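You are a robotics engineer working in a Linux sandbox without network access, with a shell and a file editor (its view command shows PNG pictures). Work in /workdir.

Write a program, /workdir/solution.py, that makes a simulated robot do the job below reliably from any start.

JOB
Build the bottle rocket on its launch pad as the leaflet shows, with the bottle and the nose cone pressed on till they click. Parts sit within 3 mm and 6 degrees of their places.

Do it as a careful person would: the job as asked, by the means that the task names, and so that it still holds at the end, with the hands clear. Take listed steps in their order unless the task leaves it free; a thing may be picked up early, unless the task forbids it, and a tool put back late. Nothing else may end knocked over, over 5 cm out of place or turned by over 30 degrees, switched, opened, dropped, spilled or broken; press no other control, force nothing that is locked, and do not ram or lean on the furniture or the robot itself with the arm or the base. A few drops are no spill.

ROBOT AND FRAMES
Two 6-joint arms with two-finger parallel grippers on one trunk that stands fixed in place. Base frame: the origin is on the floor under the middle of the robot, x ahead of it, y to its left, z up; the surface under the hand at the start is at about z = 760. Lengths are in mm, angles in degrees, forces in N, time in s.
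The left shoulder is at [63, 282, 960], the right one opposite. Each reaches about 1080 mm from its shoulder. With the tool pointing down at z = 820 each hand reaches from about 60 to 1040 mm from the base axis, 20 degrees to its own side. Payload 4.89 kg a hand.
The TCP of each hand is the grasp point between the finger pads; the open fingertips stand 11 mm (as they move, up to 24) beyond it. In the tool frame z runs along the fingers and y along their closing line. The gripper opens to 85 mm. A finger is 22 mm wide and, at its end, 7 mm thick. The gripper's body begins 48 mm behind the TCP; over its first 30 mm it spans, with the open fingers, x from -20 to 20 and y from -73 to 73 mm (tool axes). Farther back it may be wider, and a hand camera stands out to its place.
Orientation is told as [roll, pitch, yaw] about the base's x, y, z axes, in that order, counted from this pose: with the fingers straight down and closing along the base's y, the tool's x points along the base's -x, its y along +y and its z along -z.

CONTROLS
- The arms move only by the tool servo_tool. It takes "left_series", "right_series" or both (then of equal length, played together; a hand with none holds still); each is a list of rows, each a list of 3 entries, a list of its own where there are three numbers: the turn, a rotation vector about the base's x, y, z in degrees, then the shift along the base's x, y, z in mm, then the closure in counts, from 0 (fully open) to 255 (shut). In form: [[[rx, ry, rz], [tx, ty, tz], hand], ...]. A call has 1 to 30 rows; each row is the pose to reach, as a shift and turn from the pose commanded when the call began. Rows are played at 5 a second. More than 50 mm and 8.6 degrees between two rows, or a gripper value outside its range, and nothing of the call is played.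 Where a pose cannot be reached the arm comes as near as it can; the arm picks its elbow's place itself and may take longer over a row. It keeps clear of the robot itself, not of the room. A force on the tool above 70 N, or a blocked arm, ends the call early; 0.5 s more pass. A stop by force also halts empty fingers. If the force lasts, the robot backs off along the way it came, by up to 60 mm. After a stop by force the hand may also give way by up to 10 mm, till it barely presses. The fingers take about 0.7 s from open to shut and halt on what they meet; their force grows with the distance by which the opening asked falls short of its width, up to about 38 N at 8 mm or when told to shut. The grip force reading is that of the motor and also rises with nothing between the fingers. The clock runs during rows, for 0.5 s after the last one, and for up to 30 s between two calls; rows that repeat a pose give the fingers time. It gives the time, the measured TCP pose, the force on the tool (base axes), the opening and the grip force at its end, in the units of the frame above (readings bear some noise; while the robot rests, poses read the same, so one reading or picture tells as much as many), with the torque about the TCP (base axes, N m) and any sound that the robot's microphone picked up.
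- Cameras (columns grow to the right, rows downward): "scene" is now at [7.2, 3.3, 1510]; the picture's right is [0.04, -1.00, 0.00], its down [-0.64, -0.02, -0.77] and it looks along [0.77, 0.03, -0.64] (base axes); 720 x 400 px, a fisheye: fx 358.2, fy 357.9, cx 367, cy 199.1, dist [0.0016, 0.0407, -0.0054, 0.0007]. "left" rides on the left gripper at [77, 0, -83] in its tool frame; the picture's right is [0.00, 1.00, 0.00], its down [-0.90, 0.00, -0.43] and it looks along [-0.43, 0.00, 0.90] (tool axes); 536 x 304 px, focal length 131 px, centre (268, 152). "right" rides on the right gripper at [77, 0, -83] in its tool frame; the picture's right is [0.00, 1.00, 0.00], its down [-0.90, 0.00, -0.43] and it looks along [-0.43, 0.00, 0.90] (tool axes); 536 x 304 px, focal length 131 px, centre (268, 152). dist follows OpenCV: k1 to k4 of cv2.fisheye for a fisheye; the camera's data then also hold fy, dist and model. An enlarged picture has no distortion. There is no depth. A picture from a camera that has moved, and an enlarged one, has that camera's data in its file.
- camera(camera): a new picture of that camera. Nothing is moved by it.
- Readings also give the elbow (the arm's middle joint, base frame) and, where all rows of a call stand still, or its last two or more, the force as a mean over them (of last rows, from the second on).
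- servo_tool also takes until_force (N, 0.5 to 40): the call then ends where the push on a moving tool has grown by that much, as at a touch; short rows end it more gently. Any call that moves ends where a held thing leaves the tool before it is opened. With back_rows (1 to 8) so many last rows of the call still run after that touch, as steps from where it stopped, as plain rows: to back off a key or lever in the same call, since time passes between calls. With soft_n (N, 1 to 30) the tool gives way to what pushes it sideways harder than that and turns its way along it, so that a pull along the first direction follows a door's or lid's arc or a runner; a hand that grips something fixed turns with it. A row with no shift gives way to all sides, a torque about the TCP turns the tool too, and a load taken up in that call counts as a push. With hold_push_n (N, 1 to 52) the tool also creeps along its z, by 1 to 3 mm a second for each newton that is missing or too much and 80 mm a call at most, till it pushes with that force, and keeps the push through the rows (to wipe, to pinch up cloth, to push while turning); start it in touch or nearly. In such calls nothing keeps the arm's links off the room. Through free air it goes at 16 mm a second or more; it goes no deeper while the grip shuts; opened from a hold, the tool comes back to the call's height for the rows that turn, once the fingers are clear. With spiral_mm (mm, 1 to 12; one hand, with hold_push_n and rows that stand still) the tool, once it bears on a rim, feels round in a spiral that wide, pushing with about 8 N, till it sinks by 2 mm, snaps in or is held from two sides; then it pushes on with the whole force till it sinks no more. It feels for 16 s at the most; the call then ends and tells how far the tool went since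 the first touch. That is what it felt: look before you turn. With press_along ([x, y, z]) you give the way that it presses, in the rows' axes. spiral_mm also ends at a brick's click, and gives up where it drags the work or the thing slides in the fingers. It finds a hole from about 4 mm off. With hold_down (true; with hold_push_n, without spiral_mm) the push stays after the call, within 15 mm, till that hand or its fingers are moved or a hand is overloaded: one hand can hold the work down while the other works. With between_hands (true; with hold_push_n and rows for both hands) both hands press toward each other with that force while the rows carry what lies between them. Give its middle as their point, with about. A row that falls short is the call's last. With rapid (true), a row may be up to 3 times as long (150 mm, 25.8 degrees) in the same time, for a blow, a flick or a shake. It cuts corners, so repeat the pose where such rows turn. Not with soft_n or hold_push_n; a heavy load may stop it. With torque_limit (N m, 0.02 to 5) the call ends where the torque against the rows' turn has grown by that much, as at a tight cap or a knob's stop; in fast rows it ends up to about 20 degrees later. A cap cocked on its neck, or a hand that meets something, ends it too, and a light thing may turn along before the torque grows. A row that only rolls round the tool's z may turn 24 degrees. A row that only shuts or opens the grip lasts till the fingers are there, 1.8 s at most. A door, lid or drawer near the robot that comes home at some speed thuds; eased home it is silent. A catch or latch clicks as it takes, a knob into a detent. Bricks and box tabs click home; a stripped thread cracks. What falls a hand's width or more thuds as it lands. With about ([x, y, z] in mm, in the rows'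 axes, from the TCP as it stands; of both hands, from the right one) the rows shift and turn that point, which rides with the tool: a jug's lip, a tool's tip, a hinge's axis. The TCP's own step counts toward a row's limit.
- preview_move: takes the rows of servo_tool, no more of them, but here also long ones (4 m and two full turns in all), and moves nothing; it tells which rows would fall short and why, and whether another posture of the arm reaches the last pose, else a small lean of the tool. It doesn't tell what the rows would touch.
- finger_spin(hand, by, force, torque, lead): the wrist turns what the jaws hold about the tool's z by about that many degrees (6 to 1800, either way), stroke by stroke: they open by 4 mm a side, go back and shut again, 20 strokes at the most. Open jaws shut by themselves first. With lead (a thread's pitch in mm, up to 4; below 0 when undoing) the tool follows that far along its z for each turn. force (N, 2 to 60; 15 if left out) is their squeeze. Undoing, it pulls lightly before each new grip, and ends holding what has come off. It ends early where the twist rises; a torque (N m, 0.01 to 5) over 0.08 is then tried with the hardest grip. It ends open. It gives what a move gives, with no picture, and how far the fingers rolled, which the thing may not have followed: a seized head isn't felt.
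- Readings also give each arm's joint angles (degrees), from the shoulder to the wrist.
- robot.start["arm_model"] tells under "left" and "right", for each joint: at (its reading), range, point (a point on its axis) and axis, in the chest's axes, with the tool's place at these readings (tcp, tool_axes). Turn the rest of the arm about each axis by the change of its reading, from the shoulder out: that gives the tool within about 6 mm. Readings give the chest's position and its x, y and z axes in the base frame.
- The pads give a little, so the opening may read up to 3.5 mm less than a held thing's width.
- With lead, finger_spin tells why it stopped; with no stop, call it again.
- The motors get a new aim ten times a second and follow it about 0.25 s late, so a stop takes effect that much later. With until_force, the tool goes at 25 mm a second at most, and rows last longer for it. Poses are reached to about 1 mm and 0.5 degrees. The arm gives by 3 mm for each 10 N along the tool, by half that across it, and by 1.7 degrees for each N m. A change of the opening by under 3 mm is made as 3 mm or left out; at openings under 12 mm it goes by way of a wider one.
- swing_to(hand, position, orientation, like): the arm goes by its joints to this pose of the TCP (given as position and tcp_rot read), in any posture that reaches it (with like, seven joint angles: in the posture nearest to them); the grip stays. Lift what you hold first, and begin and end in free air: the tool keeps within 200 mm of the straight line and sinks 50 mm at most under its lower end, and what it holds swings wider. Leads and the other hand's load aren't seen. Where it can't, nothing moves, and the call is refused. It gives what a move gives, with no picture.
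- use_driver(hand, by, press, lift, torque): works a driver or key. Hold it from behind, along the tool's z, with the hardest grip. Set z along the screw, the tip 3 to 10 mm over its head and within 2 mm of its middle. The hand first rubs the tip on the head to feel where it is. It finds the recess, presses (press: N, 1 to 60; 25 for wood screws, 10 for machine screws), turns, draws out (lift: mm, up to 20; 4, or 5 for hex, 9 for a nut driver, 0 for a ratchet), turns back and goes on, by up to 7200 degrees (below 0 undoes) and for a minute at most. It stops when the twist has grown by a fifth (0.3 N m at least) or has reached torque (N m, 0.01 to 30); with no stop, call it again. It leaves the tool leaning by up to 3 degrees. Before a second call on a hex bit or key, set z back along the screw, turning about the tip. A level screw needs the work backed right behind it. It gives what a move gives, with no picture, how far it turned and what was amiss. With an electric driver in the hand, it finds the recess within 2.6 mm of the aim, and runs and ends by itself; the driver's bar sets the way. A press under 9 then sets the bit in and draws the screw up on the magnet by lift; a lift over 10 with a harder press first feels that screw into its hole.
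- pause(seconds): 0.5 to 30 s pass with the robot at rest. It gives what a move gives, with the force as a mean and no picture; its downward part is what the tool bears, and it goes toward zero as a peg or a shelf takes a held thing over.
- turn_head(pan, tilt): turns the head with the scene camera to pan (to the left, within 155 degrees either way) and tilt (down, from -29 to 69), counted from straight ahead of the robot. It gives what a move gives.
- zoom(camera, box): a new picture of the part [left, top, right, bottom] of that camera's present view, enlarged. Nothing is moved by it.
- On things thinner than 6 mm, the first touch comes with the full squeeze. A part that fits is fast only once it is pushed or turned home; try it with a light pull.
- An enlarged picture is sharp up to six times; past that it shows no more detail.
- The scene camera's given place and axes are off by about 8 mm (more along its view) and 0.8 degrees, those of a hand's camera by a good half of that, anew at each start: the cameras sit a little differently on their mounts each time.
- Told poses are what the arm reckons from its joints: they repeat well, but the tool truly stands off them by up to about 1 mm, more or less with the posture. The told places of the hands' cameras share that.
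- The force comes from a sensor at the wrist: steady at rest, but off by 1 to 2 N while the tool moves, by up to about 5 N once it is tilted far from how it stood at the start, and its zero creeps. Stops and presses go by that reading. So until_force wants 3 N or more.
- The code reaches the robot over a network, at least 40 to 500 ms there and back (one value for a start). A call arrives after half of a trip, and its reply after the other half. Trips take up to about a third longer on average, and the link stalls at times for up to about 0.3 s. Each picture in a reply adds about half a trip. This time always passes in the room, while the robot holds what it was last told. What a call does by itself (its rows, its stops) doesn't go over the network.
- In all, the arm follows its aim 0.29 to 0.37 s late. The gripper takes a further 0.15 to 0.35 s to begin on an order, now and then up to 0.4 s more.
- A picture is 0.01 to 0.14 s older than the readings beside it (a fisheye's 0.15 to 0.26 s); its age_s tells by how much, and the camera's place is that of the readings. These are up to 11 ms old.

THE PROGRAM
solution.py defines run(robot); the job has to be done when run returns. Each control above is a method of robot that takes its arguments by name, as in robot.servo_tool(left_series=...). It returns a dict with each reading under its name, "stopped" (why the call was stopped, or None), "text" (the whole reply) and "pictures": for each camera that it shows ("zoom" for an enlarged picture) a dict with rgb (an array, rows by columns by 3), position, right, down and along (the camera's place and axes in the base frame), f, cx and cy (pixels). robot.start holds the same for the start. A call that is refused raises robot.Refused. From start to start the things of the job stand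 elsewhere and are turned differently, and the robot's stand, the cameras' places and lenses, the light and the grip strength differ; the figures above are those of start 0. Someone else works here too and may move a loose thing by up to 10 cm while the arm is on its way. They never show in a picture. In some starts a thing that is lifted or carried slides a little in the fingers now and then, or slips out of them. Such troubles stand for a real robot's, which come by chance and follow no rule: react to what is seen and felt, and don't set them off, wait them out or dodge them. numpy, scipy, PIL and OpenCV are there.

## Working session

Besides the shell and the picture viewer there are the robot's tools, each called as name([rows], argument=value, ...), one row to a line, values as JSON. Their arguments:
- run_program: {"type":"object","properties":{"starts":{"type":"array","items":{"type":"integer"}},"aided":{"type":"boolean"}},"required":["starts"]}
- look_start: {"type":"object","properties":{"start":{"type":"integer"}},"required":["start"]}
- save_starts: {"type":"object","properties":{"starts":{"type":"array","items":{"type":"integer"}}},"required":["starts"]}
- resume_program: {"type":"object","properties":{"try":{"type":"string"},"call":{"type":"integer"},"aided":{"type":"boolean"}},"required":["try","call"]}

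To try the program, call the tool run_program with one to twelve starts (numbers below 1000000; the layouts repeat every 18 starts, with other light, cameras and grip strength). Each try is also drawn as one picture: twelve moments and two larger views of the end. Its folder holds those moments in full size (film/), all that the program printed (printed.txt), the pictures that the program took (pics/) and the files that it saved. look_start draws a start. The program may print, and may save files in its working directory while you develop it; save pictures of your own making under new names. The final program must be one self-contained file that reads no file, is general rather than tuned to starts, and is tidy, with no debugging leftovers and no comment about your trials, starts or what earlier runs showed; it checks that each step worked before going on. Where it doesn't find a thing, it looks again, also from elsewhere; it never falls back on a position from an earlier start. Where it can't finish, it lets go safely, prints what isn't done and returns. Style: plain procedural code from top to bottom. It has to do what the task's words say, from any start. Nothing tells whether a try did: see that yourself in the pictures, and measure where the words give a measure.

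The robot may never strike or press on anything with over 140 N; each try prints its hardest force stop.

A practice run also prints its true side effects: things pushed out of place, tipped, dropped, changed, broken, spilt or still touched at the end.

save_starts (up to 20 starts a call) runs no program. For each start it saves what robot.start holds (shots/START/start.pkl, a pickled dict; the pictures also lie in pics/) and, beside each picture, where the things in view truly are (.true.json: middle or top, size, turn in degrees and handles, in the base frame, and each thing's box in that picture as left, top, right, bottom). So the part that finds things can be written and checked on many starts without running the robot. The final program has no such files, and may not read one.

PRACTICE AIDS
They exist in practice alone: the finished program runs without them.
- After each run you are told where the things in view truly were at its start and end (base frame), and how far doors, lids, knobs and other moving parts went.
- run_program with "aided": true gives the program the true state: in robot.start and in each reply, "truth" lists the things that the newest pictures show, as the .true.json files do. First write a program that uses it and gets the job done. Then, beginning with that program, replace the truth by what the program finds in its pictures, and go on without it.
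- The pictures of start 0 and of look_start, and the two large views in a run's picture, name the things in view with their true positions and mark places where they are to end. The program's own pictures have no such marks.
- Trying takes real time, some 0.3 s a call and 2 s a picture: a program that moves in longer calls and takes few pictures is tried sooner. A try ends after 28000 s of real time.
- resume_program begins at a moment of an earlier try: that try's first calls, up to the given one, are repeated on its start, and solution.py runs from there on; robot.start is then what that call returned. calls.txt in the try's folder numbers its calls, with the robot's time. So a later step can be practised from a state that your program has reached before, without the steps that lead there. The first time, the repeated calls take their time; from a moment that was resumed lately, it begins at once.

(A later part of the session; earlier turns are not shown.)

run_program(starts=[42,43,44,45,46,47,48,49,50,51,52,53])

```text
start 42: the program ran to its end; ended at 454 s after 263 calls; force stops 0; side effects: none; picture: runs/037_start42/film.png
truly, at the start (base frame, mm): launch pad middle [867.0, 30.0, 802.0], turned -84.0 degrees; fin collar middle [811.0, 176.0, 791.0], turned 139.0 degrees; rocket fin middle [891.0, 301.0, 800.0], turned 1.0 degrees; rocket fin middle [892.0, 262.0, 800.0], turned 1.0 degrees; rocket fin middle [893.0, 222.0, 800.0], turned 1.0 degrees; rocket fin middle [894.0, 182.0, 800.0], turned 1.0 degrees; rocket bottle middle [830.0, -212.0, 794.0], turned 81.0 degrees; nose cone middle [828.0, -117.0, 805.0], turned -90.0 degrees; short bottle sleeve middle [825.0, 455.0, 804.0], turned -90.0 degrees; rocket first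 parts board middle [851.0, 240.0, 770.0], turned -89.0 degrees
truly, at the end (base frame, mm): launch pad middle [867.0, 30.0, 802.0], turned -84.0 degrees; fin collar middle [867.0, 31.0, 812.0], turned -178.0 degrees; rocket fin middle [866.0, 78.0, 824.0], turned 92.0 degrees; rocket fin middle [819.0, 29.0, 824.0], turned -178.0 degrees; rocket fin middle [869.0, -17.0, 824.0], turned -88.0 degrees; rocket fin middle [915.0, 32.0, 824.0], turned 2.0 degrees; rocket bottle middle [867.0, 31.0, 892.0], turned -131.0 degrees; nose cone middle [867.0, 31.0, 979.0], turned -69.0 degrees; glue gun switch middle [865.0, -366.0, 846.0], turned to -12.0 degrees (shut -12.0, open 12.0); short bottle sleeve middle [825.0, 455.0, 804.0], turned -90.0 degrees; hot glue stick middle [865.0, -436.0, 865.0], turned 0.0 degrees; hot glue gun middle [865.0, -396.0, 815.0], turned 90.0 degrees; rocket first parts board middle [851.0, 240.0, 770.0], turned -89.0 degrees; tall bottle sleeve middle [825.0, 585.0, 817.0], turned -90.0 degrees; rocket second parts board middle [860.0, -155.0, 772.0], turned -90.0 degrees
truly, parts that move: glue gun switch turns from -12 (shut) to 12 (open) degrees: -12 at the start, -12 to -12 on the way, -12 at the end; glue gun trigger slides from 0 (shut) to 10 (open) mm: -0 at the start, -0 to -0 on the way, -0 at the end
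The rocket is built.

start 43: the program ran to its end; ended at 497 s after 240 calls; force stops 0; side effects: none; picture: runs/037_start43/film.png
truly, at the start (base frame, mm): launch pad middle [841.0, 86.0, 802.0], turned -91.0 degrees; fin collar middle [770.0, 368.0, 791.0], turned -174.0 degrees; rocket fin middle [853.0, 357.0, 800.0], turned -1.0 degrees; rocket fin middle [853.0, 317.0, 800.0], turned -1.0 degrees; rocket fin middle [852.0, 277.0, 800.0], turned -1.0 degrees; rocket fin middle [852.0, 237.0, 800.0], turned -1.0 degrees; rocket bottle middle [749.0, -160.0, 794.0], turned -143.0 degrees; nose cone middle [775.0, -73.0, 805.0], turned -90.0 degrees; rocket first parts board middle [811.0, 298.0, 770.0], turned -91.0 degrees; glue gun switch middle [815.0, -316.0, 846.0], turned to -12.0 degrees (shut -12.0, open 12.0); short bottle sleeve middle [775.0, 505.0, 804.0], turned -90.0 degrees; hot glue stick middle [815.0, -386.0, 865.0], turned 0.0 degrees; rocket second parts board middle [807.0, -110.0, 772.0], turned -90.0 degrees
truly, at the end (base frame, mm): launch pad middle [841.0, 87.0, 802.0], turned -90.0 degrees; fin collar middle [841.0, 87.0, 812.0], turned -178.0 degrees; rocket fin middle [839.0, 135.0, 824.0], turned 92.0 degrees; rocket fin middle [793.0, 86.0, 824.0], turned -178.0 degrees; rocket fin middle [842.0, 40.0, 824.0], turned -88.0 degrees; rocket fin middle [888.0, 89.0, 824.0], turned 2.0 degrees; rocket bottle middle [841.0, 87.0, 892.0], turned -130.0 degrees; nose cone middle [841.0, 87.0, 979.0], turned -73.0 degrees; hot glue stick middle [815.0, -386.0, 865.0], turned 0.0 degrees; glue gun switch middle [815.0, -316.0, 846.0], turned to -12.0 degrees (shut -12.0, open 12.0); hot glue gun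 middle [815.0, -346.0, 815.0], turned 90.0 degrees; short bottle sleeve middle [775.0, 505.0, 804.0], turned -90.0 degrees; rocket first parts board middle [811.0, 297.0, 770.0], turned -91.0 degrees; rocket second parts board middle [807.0, -110.0, 772.0], turned -90.0 degrees; hot plate switch middle [719.0, -653.0, 782.0], turned to -12.0 degrees (shut -12.0, open 12.0); tall bottle sleeve middle [775.0, 635.0, 817.0], turned -90.0 degrees
truly, parts that move: glue gun switch turns from -12 (shut) to 12 (open) degrees: -12 at the start, -12 to -12 on the way, -12 at the end; glue gun trigger slides from 0 (shut) to 10 (open) mm: -0 at the start, -0 to -0 on the way, -0 at the end; hot plate switch turns from -12 (shut) to 12 (open) degrees: -12 at the start, -12 to -12 on the way, -12 at the end
The rocket is built.

start 44: the program ran to its end; ended at 425 s after 245 calls; force stops 0; side effects: none; picture: runs/037_start44/film.png
truly, at the start (base frame, mm): launch pad middle [679.0, -49.0, 802.0], turned -90.0 degrees; fin collar middle [828.0, 198.0, 782.0], turned 2.0 degrees; rocket fin middle [709.0, 222.0, 800.0], turned 6.0 degrees; rocket fin middle [714.0, 182.0, 800.0], turned 6.0 degrees; rocket fin middle [718.0, 143.0, 800.0], turned 6.0 degrees; rocket fin middle [722.0, 103.0, 800.0], turned 6.0 degrees; rocket bottle middle [707.0, -317.0, 794.0], turned 49.0 degrees; nose cone middle [678.0, -217.0, 805.0], turned -89.0 degrees; rocket first parts board middle [674.0, 158.0, 770.0], turned -84.0 degrees; short bottle sleeve middle [675.0, 355.0, 804.0], turned -90.0 degrees; rocket second parts board middle [711.0, -254.0, 772.0], turned -89.0 degrees; glue gun switch middle [715.0, -466.0, 846.0], turned to -12.0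 degrees (shut -12.0, open 12.0); tall bottle sleeve middle [675.0, 485.0, 817.0], turned -90.0 degrees
truly, at the end (base frame, mm): launch pad middle [679.0, -49.0, 802.0], turned -90.0 degrees; fin collar middle [679.0, -49.0, 812.0], turned 1.0 degrees; rocket fin middle [678.0, -1.0, 824.0], turned 91.0 degrees; rocket fin middle [631.0, -50.0, 824.0], turned -179.0 degrees; rocket fin middle [680.0, -96.0, 824.0], turned -89.0 degrees; rocket fin middle [727.0, -47.0, 824.0], turned 1.0 degrees; rocket bottle middle [679.0, -49.0, 892.0], turned -133.0 degrees; nose cone middle [679.0, -49.0, 979.0], turned -72.0 degrees; short bottle sleeve middle [675.0, 355.0, 804.0], turned -90.0 degrees; glue gun switch middle [715.0, -466.0, 846.0], turned to -12.0 degrees (shut -12.0, open 12.0); tall bottle sleeve middle [675.0, 485.0, 817.0], turned -90.0 degrees; rocket second parts board middle [711.0, -254.0, 772.0], turned -89.0 degrees; hot glue stick middle [715.0, -536.0, 865.0], turned 0.0 degrees; hot glue gun middle [715.0, -496.0, 815.0], turned 90.0 degrees; glue gun trigger middle [715.0, -505.0, 804.0], slid to -0.0 (shut 0.0, open 10.0); rocket first parts board middle [674.0, 158.0, 770.0], turned -84.0 degrees
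truly, parts that move: glue gun switch turns from -12 (shut) to 12 (open) degrees: -12 at the start, -12 to -12 on the way, -12 at the end; glue gun trigger slides from 0 (shut) to 10 (open) mm: -0 at the start, -0 to -0 on the way, -0 at the end
The rocket is built.

start 45: the program ran to its end; ended at 427 s after 252 calls; force stops 0; side effects: none; picture: runs/037_start45/film.png
truly, at the start (base frame, mm): launch pad middle [810.0, 50.0, 802.0], turned -90.0 degrees; fin collar middle [765.0, 187.0, 791.0], turned -59.0 degrees; rocket fin middle [850.0, 329.0, 800.0], turned -1.0 degrees; rocket fin middle [849.0, 289.0, 800.0], turned -1.0 degrees; rocket fin middle [848.0, 249.0, 800.0], turned -1.0 degrees; rocket fin middle [847.0, 209.0, 800.0], turned -1.0 degrees; rocket bottle middle [857.0, -105.0, 794.0], turned -119.0 degrees; nose cone middle [778.0, -117.0, 805.0], turned -90.0 degrees; short bottle sleeve middle [775.0, 455.0, 804.0], turned -90.0 degrees; tall bottle sleeve middle [775.0, 585.0, 817.0], turned -90.0 degrees; rocket second parts board middle [810.0, -155.0, 772.0], turned -90.0 degrees; rocket first parts board middle [807.0, 270.0, 770.0], turned -91.0 degrees; plain bank tube middle [905.0, 460.0, 810.0], turned -90.0 degrees; glue gun switch middle [815.0, -366.0, 846.0], turned to -12.0 degrees (shut -12.0, open 12.0)
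truly, at the end (base frame, mm): launch pad middle [810.0, 50.0, 802.0], turned -90.0 degrees; fin collar middle [810.0, 49.0, 812.0], turned -89.0 degrees; rocket fin middle [810.0, 97.0, 824.0], turned 91.0 degrees; rocket fin middle [763.0, 49.0, 824.0], turned -179.0 degrees; rocket fin middle [811.0, 2.0, 824.0], turned -89.0 degrees; rocket fin middle [858.0, 50.0, 824.0], turned 1.0 degrees; rocket bottle middle [810.0, 49.0, 892.0], turned -152.0 degrees; nose cone middle [810.0, 49.0, 979.0], turned -75.0 degrees; glue gun switch middle [815.0, -366.0, 846.0], turned to -12.0 degrees (shut -12.0, open 12.0); hot glue stick middle [815.0, -436.0, 865.0], turned 0.0 degrees; short bottle sleeve middle [775.0, 455.0, 804.0], turned -90.0 degrees; hot glue gun middle [815.0, -396.0, 815.0], turned 90.0 degrees; rocket first parts board middle [807.0, 270.0, 770.0], turned -91.0 degrees; tall bottle sleeve middle [775.0, 585.0, 817.0], turned -90.0 degrees; rocket second parts board middle [810.0, -155.0, 772.0], turned -90.0 degrees
truly, parts that move: glue gun switch turns from -12 (shut) to 12 (open) degrees: -12 at the start, -12 to -12 on the way, -12 at the end; glue gun trigger slides from 0 (shut) to 10 (open) mm: -0 at the start, -0 to -0 on the way, -0 at the end
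The rocket is built.

start 46: the program ran to its end; ended at 411 s after 245 calls; force stops 0; side effects: none; picture: runs/037_start46/film.png
truly, at the start (base frame, mm): launch pad middle [771.0, -43.0, 802.0], turned -97.0 degrees; fin collar middle [767.0, 155.0, 791.0], turned -90.0 degrees; rocket fin middle [852.0, 215.0, 800.0], turned 0.0 degrees; rocket fin middle [852.0, 175.0, 800.0], turned 0.0 degrees; rocket fin middle [852.0, 135.0, 800.0], turned 0.0 degrees; rocket fin middle [852.0, 95.0, 800.0], turned 0.0 degrees; rocket bottle middle [771.0, -316.0, 795.0], turned 132.0 degrees; nose cone middle [778.0, -217.0, 805.0], turned -90.0 degrees; rocket second parts board middle [810.0, -255.0, 772.0], turned -90.0 degrees; glue gun switch middle [815.0, -466.0, 846.0], turned to -12.0 degrees (shut -12.0, open 12.0); short bottle sleeve middle [775.0, 355.0, 804.0], turned -90.0 degrees; hot glue stick middle [815.0, -536.0, 865.0], turned 0.0 degrees; hot glue gun middle [815.0, -496.0, 815.0], turned 90.0 degrees; tall bottle sleeve middle [775.0, 485.0, 817.0], turned -90.0 degrees; rocket first parts board middle [810.0, 155.0, 770.0], turned -90.0 degrees; leaflet middle [1020.0, -90.0, 893.0], turned -90.0 degrees
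truly, at the end (base frame, mm): launch pad middle [771.0, -43.0, 802.0], turned -97.0 degrees; fin collar middle [771.0, -42.0, 812.0], turned -90.0 degrees; rocket fin middle [772.0, 5.0, 824.0], turned 90.0 degrees; rocket fin middle [724.0, -43.0, 824.0], turned -180.0 degrees; rocket fin middle [772.0, -90.0, 824.0], turned -90.0 degrees; rocket fin middle [819.0, -42.0, 824.0], turned 0.0 degrees; rocket bottle middle [771.0, -42.0, 892.0], turned -178.0 degrees; nose cone middle [771.0, -42.0, 979.0], turned -74.0 degrees; short bottle sleeve middle [775.0, 355.0, 804.0], turned -90.0 degrees; tall bottle sleeve middle [775.0, 485.0, 817.0], turned -90.0 degrees; glue gun switch middle [815.0, -466.0, 846.0], turned to -12.0 degrees (shut -12.0, open 12.0); rocket second parts board middle [810.0, -255.0, 772.0], turned -90.0 degrees; hot glue gun middle [815.0, -496.0, 815.0], turned 90.0 degrees; glue gun trigger middle [815.0, -505.0, 804.0], slid to -0.0 (shut 0.0, open 10.0); rocket first parts board middle [810.0, 155.0, 770.0], turned -90.0 degrees; plain bank tube middle [905.0, 360.0, 810.0], turned -90.0 degrees
truly, parts that move: glue gun switch turns from -12 (shut) to 12 (open) degrees: -12 at the start, -12 to -12 on the way, -12 at the end; glue gun trigger slides from 0 (shut) to 10 (open) mm: -0 at the start, -0 to -0 on the way, -0 at the end
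The rocket is built.

start 47: the program ran to its end; ended at 464 s after 246 calls; force stops 0; side effects: none; picture: runs/037_start47/film.png
truly, at the start (base frame, mm): launch pad middle [789.0, 117.0, 802.0], turned -90.0 degrees; fin collar middle [716.0, 266.0, 791.0], turned 101.0 degrees; rocket fin middle [802.0, 346.0, 800.0], turned 1.0 degrees; rocket fin middle [803.0, 306.0, 800.0], turned 1.0 degrees; rocket fin middle [803.0, 266.0, 800.0], turned 1.0 degrees; rocket fin middle [804.0, 226.0, 800.0], turned 1.0 degrees; rocket bottle middle [802.0, -74.0, 794.0], turned -146.0 degrees; nose cone middle [726.0, -94.0, 805.0], turned -90.0 degrees; short bottle sleeve middle [725.0, 505.0, 804.0], turned -90.0 degrees; rocket first parts board middle [761.0, 286.0, 770.0], turned -89.0 degrees; rocket second parts board middle [758.0, -132.0, 772.0], turned -90.0 degrees; plain bank tube middle [855.0, 510.0, 810.0], turned -90.0 degrees; tall bottle sleeve middle [725.0, 635.0, 817.0], turned -90.0 degrees; glue gun switch middle [765.0, -316.0, 846.0], turned to -12.0 degrees (shut -12.0, open 12.0); hot glue stick middle [765.0, -386.0, 865.0], turned 0.0 degrees; hot glue gun middle [765.0, -346.0, 815.0], turned 90.0 degrees
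truly, at the end (base frame, mm): launch pad middle [789.0, 117.0, 802.0], turned -90.0 degrees; fin collar middle [790.0, 117.0, 812.0], turned 89.0 degrees; rocket fin middle [791.0, 165.0, 824.0], turned 89.0 degrees; rocket fin middle [742.0, 118.0, 824.0], turned 179.0 degrees; rocket fin middle [789.0, 69.0, 824.0], turned -91.0 degrees; rocket fin middle [837.0, 116.0, 824.0], turned -1.0 degrees; rocket bottle middle [790.0, 117.0, 892.0], turned -122.0 degrees; nose cone middle [790.0, 117.0, 979.0], turned -76.0 degrees; glue gun switch middle [765.0, -316.0, 846.0], turned to -12.0 degrees (shut -12.0, open 12.0); hot glue gun middle [765.0, -346.0, 815.0], turned 90.0 degrees; short bottle sleeve middle [725.0, 505.0, 804.0], turned -90.0 degrees; rocket first parts board middle [761.0, 286.0, 770.0], turned -89.0 degrees; rocket second parts board middle [758.0, -132.0, 772.0], turned -90.0 degrees; hot glue stick middle [877.0, -345.0, 813.0], turned 61.0 degrees; tall bottle sleeve middle [725.0, 635.0, 817.0], turned -90.0 degrees; hot plate switch middle [669.0, -653.0, 782.0], turned to -12.0 degrees (shut -12.0, open 12.0)
truly, parts that move: glue gun switch turns from -12 (shut) to 12 (open) degrees: -12 at the start, -12 to -12 on the way, -12 at the end; glue gun trigger slides from 0 (shut) to 10 (open) mm: -0 at the start, -0 to -0 on the way, -0 at the end; hot plate switch turns from -12 (shut) to 12 (open) degrees: -12 at the start, -12 to -12 on the way, -12 at the end
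The rocket is built.

start 48: the program ran to its end; ended at 538 s after 319 calls; force stops 0; side effects: none; picture: runs/037_start48/film.png
truly, at the start (base frame, mm): launch pad middle [849.0, -51.0, 802.0], turned -74.0 degrees; fin collar middle [818.0, 140.0, 791.0], turned -87.0 degrees; rocket fin middle [899.0, 205.0, 800.0], turned 3.0 degrees; rocket fin middle [901.0, 165.0, 800.0], turned 3.0 degrees; rocket fin middle [904.0, 125.0, 800.0], turned 3.0 degrees; rocket fin middle [906.0, 85.0, 800.0], turned 3.0 degrees; rocket bottle middle [920.0, -263.0, 795.0], turned 10.0 degrees; nose cone middle [830.0, -238.0, 805.0], turned -94.0 degrees; short bottle sleeve middle [825.0, 355.0, 804.0], turned -90.0 degrees; tall bottle sleeve middle [825.0, 485.0, 817.0], turned -90.0 degrees; hot glue stick middle [865.0, -536.0, 865.0], turned 0.0 degrees; rocket second parts board middle [860.0, -278.0, 772.0], turned -94.0 degrees; hot glue gun middle [865.0, -496.0, 815.0], turned 90.0 degrees; plain bank tube middle [955.0, 360.0, 810.0], turned -90.0 degrees; rocket first parts board middle [861.0, 142.0, 770.0], turned -87.0 degrees; slotted card lid middle [955.0, 490.0, 767.0], turned -90.0 degrees
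truly, at the end (base frame, mm): launch pad middle [849.0, -51.0, 802.0], turned -74.0 degrees; fin collar middle [849.0, -52.0, 812.0], turned -92.0 degrees; rocket fin middle [851.0, -4.0, 824.0], turned 88.0 degrees; rocket fin middle [802.0, -50.0, 824.0], turned 178.0 degrees; rocket fin middle [847.0, -99.0, 824.0], turned -92.0 degrees; rocket fin middle [897.0, -53.0, 824.0], turned -2.0 degrees; rocket bottle middle [849.0, -52.0, 892.0], turned 171.0 degrees; nose cone middle [849.0, -52.0, 979.0], turned -81.0 degrees; short bottle sleeve middle [825.0, 355.0, 804.0], turned -90.0 degrees; tall bottle sleeve middle [825.0, 485.0, 817.0], turned -90.0 degrees; rocket second parts board middle [860.0, -278.0, 772.0], turned -94.0 degrees; hot glue gun middle [865.0, -496.0, 815.0], turned 90.0 degrees
truly, parts that move: glue gun trigger slides from 0 (shut) to 10 (open) mm: -0 at the start, -0 to -0 on the way, -0 at the end; glue gun switch turns from -12 (shut) to 12 (open) degrees: -12 at the start, -12 to -12 on the way, -12 at the end
The red fin has slipped out of the fingers.
The yellow fin has slipped out of the fingers.
The rocket is built.

start 49: the program ran to its end; ended at 426 s after 241 calls; force stops 0; side effects: none; picture: runs/037_start49/film.png
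truly, at the start (base frame, mm): launch pad middle [757.0, -19.0, 802.0], turned -101.0 degrees; fin collar middle [717.0, 205.0, 791.0], turned -90.0 degrees; rocket fin middle [802.0, 265.0, 800.0], turned 0.0 degrees; rocket fin middle [802.0, 225.0, 800.0], turned 0.0 degrees; rocket fin middle [802.0, 185.0, 800.0], turned 0.0 degrees; rocket fin middle [802.0, 145.0, 800.0], turned 0.0 degrees; rocket bottle middle [835.0, -206.0, 794.0], turned 32.0 degrees; nose cone middle [728.0, -167.0, 805.0], turned -90.0 degrees; glue gun switch middle [765.0, -416.0, 846.0], turned to -12.0 degrees (shut -12.0, open 12.0); hot glue stick middle [765.0, -486.0, 865.0], turned 0.0 degrees; rocket second parts board middle [760.0, -205.0, 772.0], turned -90.0 degrees; hot glue gun middle [765.0, -446.0, 815.0], turned 90.0 degrees; glue gun trigger middle [765.0, -455.0, 804.0], slid to -0.0 (shut 0.0, open 10.0); short bottle sleeve middle [725.0, 405.0, 804.0], turned -90.0 degrees; rocket first parts board middle [760.0, 205.0, 770.0], turned -90.0 degrees; hot glue stick middle [877.0, -445.0, 813.0], turned 61.0 degrees
truly, at the end (base frame, mm): launch pad middle [757.0, -19.0, 802.0], turned -101.0 degrees; fin collar middle [757.0, -19.0, 812.0], turned -90.0 degrees; rocket fin middle [758.0, 28.0, 824.0], turned 90.0 degrees; rocket fin middle [709.0, -19.0, 824.0], turned 180.0 degrees; rocket fin middle [757.0, -67.0, 824.0], turned -90.0 degrees; rocket fin middle [805.0, -19.0, 824.0], turned 0.0 degrees; rocket bottle middle [757.0, -19.0, 892.0], turned -131.0 degrees; nose cone middle [757.0, -19.0, 979.0], turned -90.0 degrees; short bottle sleeve middle [725.0, 405.0, 804.0], turned -90.0 degrees; glue gun switch middle [765.0, -416.0, 846.0],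 turned to -12.0 degrees (shut -12.0, open 12.0); hot glue gun middle [765.0, -446.0, 815.0], turned 90.0 degrees; glue gun trigger middle [765.0, -455.0, 804.0], slid to -0.0 (shut 0.0, open 10.0); tall bottle sleeve middle [725.0, 535.0, 817.0], turned -90.0 degrees; rocket second parts board middle [760.0, -205.0, 772.0], turned -90.0 degrees; rocket first parts board middle [760.0, 205.0, 770.0], turned -90.0 degrees; plain bank tube middle [855.0, 410.0, 810.0], turned -90.0 degrees
truly, parts that move: glue gun switch turns from -12 (shut) to 12 (open) degrees: -12 at the start, -12 to -12 on the way, -12 at the end; glue gun trigger slides from 0 (shut) to 10 (open) mm: -0 at the start, -0 to -0 on the way, -0 at the end
The rocket is built.

start 50: the program ran to its end; ended at 477 s after 249 calls; force stops 0; side effects: none; picture: runs/037_start50/film.png
truly, at the start (base frame, mm): launch pad middle [772.0, -51.0, 802.0], turned -83.0 degrees; fin collar middle [762.0, 131.0, 791.0], turned 31.0 degrees; rocket fin middle [858.0, 196.0, 800.0], turned -10.0 degrees; rocket fin middle [851.0, 156.0, 800.0], turned -10.0 degrees; rocket fin middle [844.0, 117.0, 800.0], turned -10.0 degrees; rocket fin middle [837.0, 77.0, 800.0], turned -10.0 degrees; rocket bottle middle [859.0, -248.0, 794.0], turned -124.0 degrees; nose cone middle [775.0, -246.0, 805.0], turned -85.0 degrees; short bottle sleeve middle [775.0, 355.0, 804.0], turned -90.0 degrees; rocket second parts board middle [810.0, -281.0, 772.0], turned -85.0 degrees; glue gun switch middle [815.0, -466.0, 846.0], turned to -12.0 degrees (shut -12.0, open 12.0); rocket first parts board middle [806.0, 144.0, 770.0], turned -100.0 degrees; hot glue stick middle [815.0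, -536.0, 865.0], turned 0.0 degrees; tall bottle sleeve middle [775.0, 485.0, 817.0], turned -90.0 degrees; hot glue gun middle [815.0, -496.0, 815.0], turned 90.0 degrees
truly, at the end (base frame, mm): launch pad middle [772.0, -51.0, 802.0], turned -83.0 degrees; fin collar middle [772.0, -51.0, 812.0], turned -1.0 degrees; rocket fin middle [773.0, -4.0, 824.0], turned 89.0 degrees; rocket fin middle [724.0, -51.0, 824.0], turned 179.0 degrees; rocket fin middle [771.0, -99.0, 824.0], turned -91.0 degrees; rocket fin middle [820.0, -52.0, 824.0], turned -1.0 degrees; rocket bottle middle [772.0, -51.0, 892.0], turned -143.0 degrees; nose cone middle [772.0, -51.0, 979.0], turned -71.0 degrees; short bottle sleeve middle [775.0, 355.0, 804.0], turned -90.0 degrees; tall bottle sleeve middle [775.0, 485.0, 817.0], turned -90.0 degrees; glue gun switch middle [815.0, -466.0, 846.0], turned to -12.0 degrees (shut -12.0, open 12.0); rocket second parts board middle [810.0, -281.0, 772.0], turned -85.0 degrees; hot glue stick middle [815.0, -536.0, 865.0], turned 0.0 degrees; hot glue gun middle [815.0, -496.0, 815.0], turned 90.0 degrees; rocket first parts board middle [806.0, 144.0, 770.0], turned -100.0 degrees; plain bank tube middle [905.0, 360.0, 810.0], turned -90.0 degrees
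truly, parts that move: glue gun switch turns from -12 (shut) to 12 (open) degrees: -12 at the start, -12 to -12 on the way, -12 at the end; glue gun trigger slides from 0 (shut) to 10 (open) mm: -0 at the start, -0 to -0 on the way, -0 at the end
The rocket is built.

start 51: the program ran to its end; ended at 445 s after 237 calls; force stops 0; side effects: none; picture: runs/037_start51/film.png
truly, at the start (base frame, mm): launch pad middle [718.0, 24.0, 802.0], turned -81.0 degrees; fin collar middle [662.0, 222.0, 791.0], turned -95.0 degrees; rocket fin middle [751.0, 275.0, 800.0], turned -5.0 degrees; rocket fin middle [748.0, 235.0, 800.0], turned -5.0 degrees; rocket fin middle [744.0, 195.0, 800.0], turned -5.0 degrees; rocket fin middle [741.0, 155.0, 800.0], turned -5.0 degrees; rocket bottle middle [775.0, -178.0, 794.0], turned -32.0 degrees; nose cone middle [676.0, -192.0, 805.0], turned -89.0 degrees; short bottle sleeve middle [675.0, 405.0, 804.0], turned -90.0 degrees; tall bottle sleeve middle [675.0, 535.0, 817.0], turned -90.0 degrees; plain bank tube middle [805.0, 410.0, 810.0], turned -90.0 degrees; rocket second parts board middle [708.0, -230.0, 772.0], turned -89.0 degrees; rocket first parts board middle [704.0, 219.0, 770.0], turned -95.0 degrees; glue gun switch middle [715.0, -416.0, 846.0], turned to -12.0 degrees (shut -12.0, open 12.0); slotted card lid middle [805.0, 540.0, 767.0], turned -90.0 degrees; cardboard disc middle [675.0, 665.0, 761.0], turned -90.0 degrees
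truly, at the end (base frame, mm): launch pad middle [718.0, 24.0, 802.0], turned -81.0 degrees; fin collar middle [718.0, 24.0, 812.0], turned -91.0 degrees; rocket fin middle [719.0, 72.0, 824.0], turned 89.0 degrees; rocket fin middle [670.0, 25.0, 824.0], turned 179.0 degrees; rocket fin middle [717.0, -24.0, 824.0], turned -91.0 degrees; rocket fin middle [766.0, 23.0, 824.0], turned -1.0 degrees; rocket bottle middle [718.0, 24.0, 892.0], turned -123.0 degrees; nose cone middle [718.0, 24.0, 979.0], turned -75.0 degrees; short bottle sleeve middle [675.0, 405.0, 804.0], turned -90.0 degrees; hot glue stick middle [715.0, -486.0, 865.0], turned 0.0 degrees; hot glue gun middle [715.0, -446.0, 815.0], turned 90.0 degrees; glue gun trigger middle [715.0, -455.0, 804.0], slid to -0.0 (shut 0.0, open 10.0); tall bottle sleeve middle [675.0, 535.0, 817.0], turned -90.0 degrees; rocket second parts board middle [708.0, -230.0, 772.0], turned -89.0 degrees; rocket first parts board middle [704.0, 219.0, 770.0], turned -95.0 degrees; plain bank tube middle [805.0, 410.0, 810.0], turned -90.0 degrees
truly, parts that move: glue gun switch turns from -12 (shut) to 12 (open) degrees: -12 at the start, -12 to -12 on the way, -12 at the end; glue gun trigger slides from 0 (shut) to 10 (open) mm: -0 at the start, -0 to -0 on the way, -0 at the end
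The rocket is built.

start 52: the program ran to its end; ended at 435 s after 248 calls; force stops 0; side effects: none; picture: runs/037_start52/film.png
truly, at the start (base frame, mm): launch pad middle [746.0, 123.0, 802.0], turned -97.0 degrees; fin collar middle [717.0, 305.0, 791.0], turned -90.0 degrees; rocket fin middle [802.0, 365.0, 800.0], turned 0.0 degrees; rocket fin middle [802.0, 325.0, 800.0], turned 0.0 degrees; rocket fin middle [802.0, 285.0, 800.0], turned 0.0 degrees; rocket fin middle [802.0, 245.0, 800.0], turned 0.0 degrees; rocket bottle middle [798.0, -59.0, 794.0], turned 170.0 degrees; nose cone middle [724.0, -72.0, 805.0], turned -94.0 degrees; glue gun switch middle [765.0, -316.0, 846.0], turned to -12.0 degrees (shut -12.0, open 12.0); short bottle sleeve middle [725.0, 505.0, 804.0], turned -90.0 degrees; rocket first parts board middle [760.0, 305.0, 770.0], turned -90.0 degrees; rocket second parts board middle [753.0, -112.0, 772.0], turned -94.0 degrees; hot glue stick middle [765.0, -386.0, 865.0], turned 0.0 degrees; hot glue gun middle [765.0, -346.0, 815.0], turned 90.0 degrees; tall bottle sleeve middle [725.0, 635.0, 817.0], turned -90.0 degrees
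truly, at the end (base frame, mm): launch pad middle [746.0, 123.0, 802.0], turned -97.0 degrees; fin collar middle [746.0, 122.0, 812.0], turned -90.0 degrees; rocket fin middle [746.0, 170.0, 824.0], turned 90.0 degrees; rocket fin middle [698.0, 122.0, 824.0], turned 180.0 degrees; rocket fin middle [746.0, 75.0, 824.0], turned -90.0 degrees; rocket fin middle [794.0, 122.0, 824.0], turned 0.0 degrees; rocket bottle middle [746.0, 122.0, 892.0], turned -104.0 degrees; nose cone middle [746.0, 122.0, 979.0], turned -79.0 degrees; hot glue stick middle [765.0, -386.0, 865.0], turned 0.0 degrees; glue gun switch middle [765.0, -316.0, 846.0], turned to -12.0 degrees (shut -12.0, open 12.0); hot glue gun middle [765.0, -346.0, 815.0], turned 90.0 degrees; short bottle sleeve middle [725.0, 505.0, 804.0], turned -90.0 degrees; rocket first parts board middle [760.0, 305.0, 770.0], turned -90.0 degrees; rocket second parts board middle [753.0, -111.0, 772.0], turned -94.0 degrees; hot glue stick middle [877.0, -345.0, 813.0], turned 61.0 degrees; tall bottle sleeve middle [725.0, 635.0, 817.0], turned -90.0 degrees
truly, parts that move: glue gun switch turns from -12 (shut) to 12 (open) degrees: -12 at the start, -12 to -12 on the way, -12 at the end; glue gun trigger slides from 0 (shut) to 10 (open) mm: -0 at the start, -0 to -0 on the way, -0 at the end
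The rocket is built.

start 53: the program ran to its end; ended at 456 s after 241 calls; force stops 0; side effects: none; picture: runs/037_start53/film.png
truly, at the start (base frame, mm): launch pad middle [854.0, 35.0, 802.0], turned -107.0 degrees; fin collar middle [818.0, 284.0, 791.0], turned -164.0 degrees; rocket fin middle [898.0, 324.0, 800.0], turned 4.0 degrees; rocket fin middle [901.0, 284.0, 800.0], turned 4.0 degrees; rocket fin middle [903.0, 244.0, 800.0], turned 4.0 degrees; rocket fin middle [906.0, 204.0, 800.0], turned 4.0 degrees; rocket bottle middle [857.0, -222.0, 795.0], turned 81.0 degrees; nose cone middle [820.0, -122.0, 805.0], turned -86.0 degrees; glue gun switch middle [865.0, -366.0, 846.0], turned to -12.0 degrees (shut -12.0, open 12.0); short bottle sleeve middle [825.0, 455.0, 804.0], turned -90.0 degrees; rocket second parts board middle [855.0, -158.0, 772.0], turned -86.0 degrees; rocket first parts board middle [860.0, 262.0, 770.0], turned -86.0 degrees
truly, at the end (base frame, mm): launch pad middle [854.0, 34.0, 802.0], turned -107.0 degrees; fin collar middle [855.0, 35.0, 812.0], turned 179.0 degrees; rocket fin middle [856.0, 82.0, 824.0], turned 89.0 degrees; rocket fin middle [807.0, 35.0, 824.0], turned 179.0 degrees; rocket fin middle [854.0, -13.0, 824.0], turned -91.0 degrees; rocket fin middle [902.0, 34.0, 824.0], turned -1.0 degrees; rocket bottle middle [855.0, 35.0, 892.0], turned -154.0 degrees; nose cone middle [855.0, 35.0, 979.0], turned -86.0 degrees; glue gun switch middle [865.0, -366.0, 846.0], turned to -12.0 degrees (shut -12.0, open 12.0); short bottle sleeve middle [825.0, 455.0, 804.0], turned -90.0 degrees; hot glue stick middle [865.0, -436.0, 865.0], turned 0.0 degrees; hot glue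 gun middle [865.0, -396.0, 815.0], turned 90.0 degrees; rocket first parts board middle [855.0, 261.0, 770.0], turned -81.0 degrees; tall bottle sleeve middle [825.0, 585.0, 817.0], turned -90.0 degrees; rocket second parts board middle [855.0, -158.0, 772.0], turned -86.0 degrees
truly, parts that move: glue gun switch turns from -12 (shut) to 12 (open) degrees: -12 at the start, -12 to -12 on the way, -12 at the end; glue gun trigger slides from 0 (shut) to 10 (open) mm: -0 at the start, -0 to -0 on the way, -0 at the end
The rocket is built.
```

```bash
cd /workdir; cat > t23.py <<'EOF'
import sys,glob,cv2,numpy as np
ims=[]
for d in sorted(glob.glob(f'runs/{sys.argv[1]}_*')):
    im=cv2.imread(sorted(glob.glob(d+'/film/*.png'))[-1]); h,w=im.shape[:2]
    c=im[int(h*.12):int(h*.62),int(w*.3):int(w*.7)]; c=cv2.resize(c,(400,278),interpolation=cv2.INTER_CUBIC)
    cv2.putText(c,d[9:],(4,16),0,.55,(0,0,0),2); ims.append(c)
cv2.imwrite('o.png',np.vstack([np.hstack(ims[i:i+4]) for i in range(0,12,4)]))
EOF
python t23.py 037
```

```text
(no output)
```

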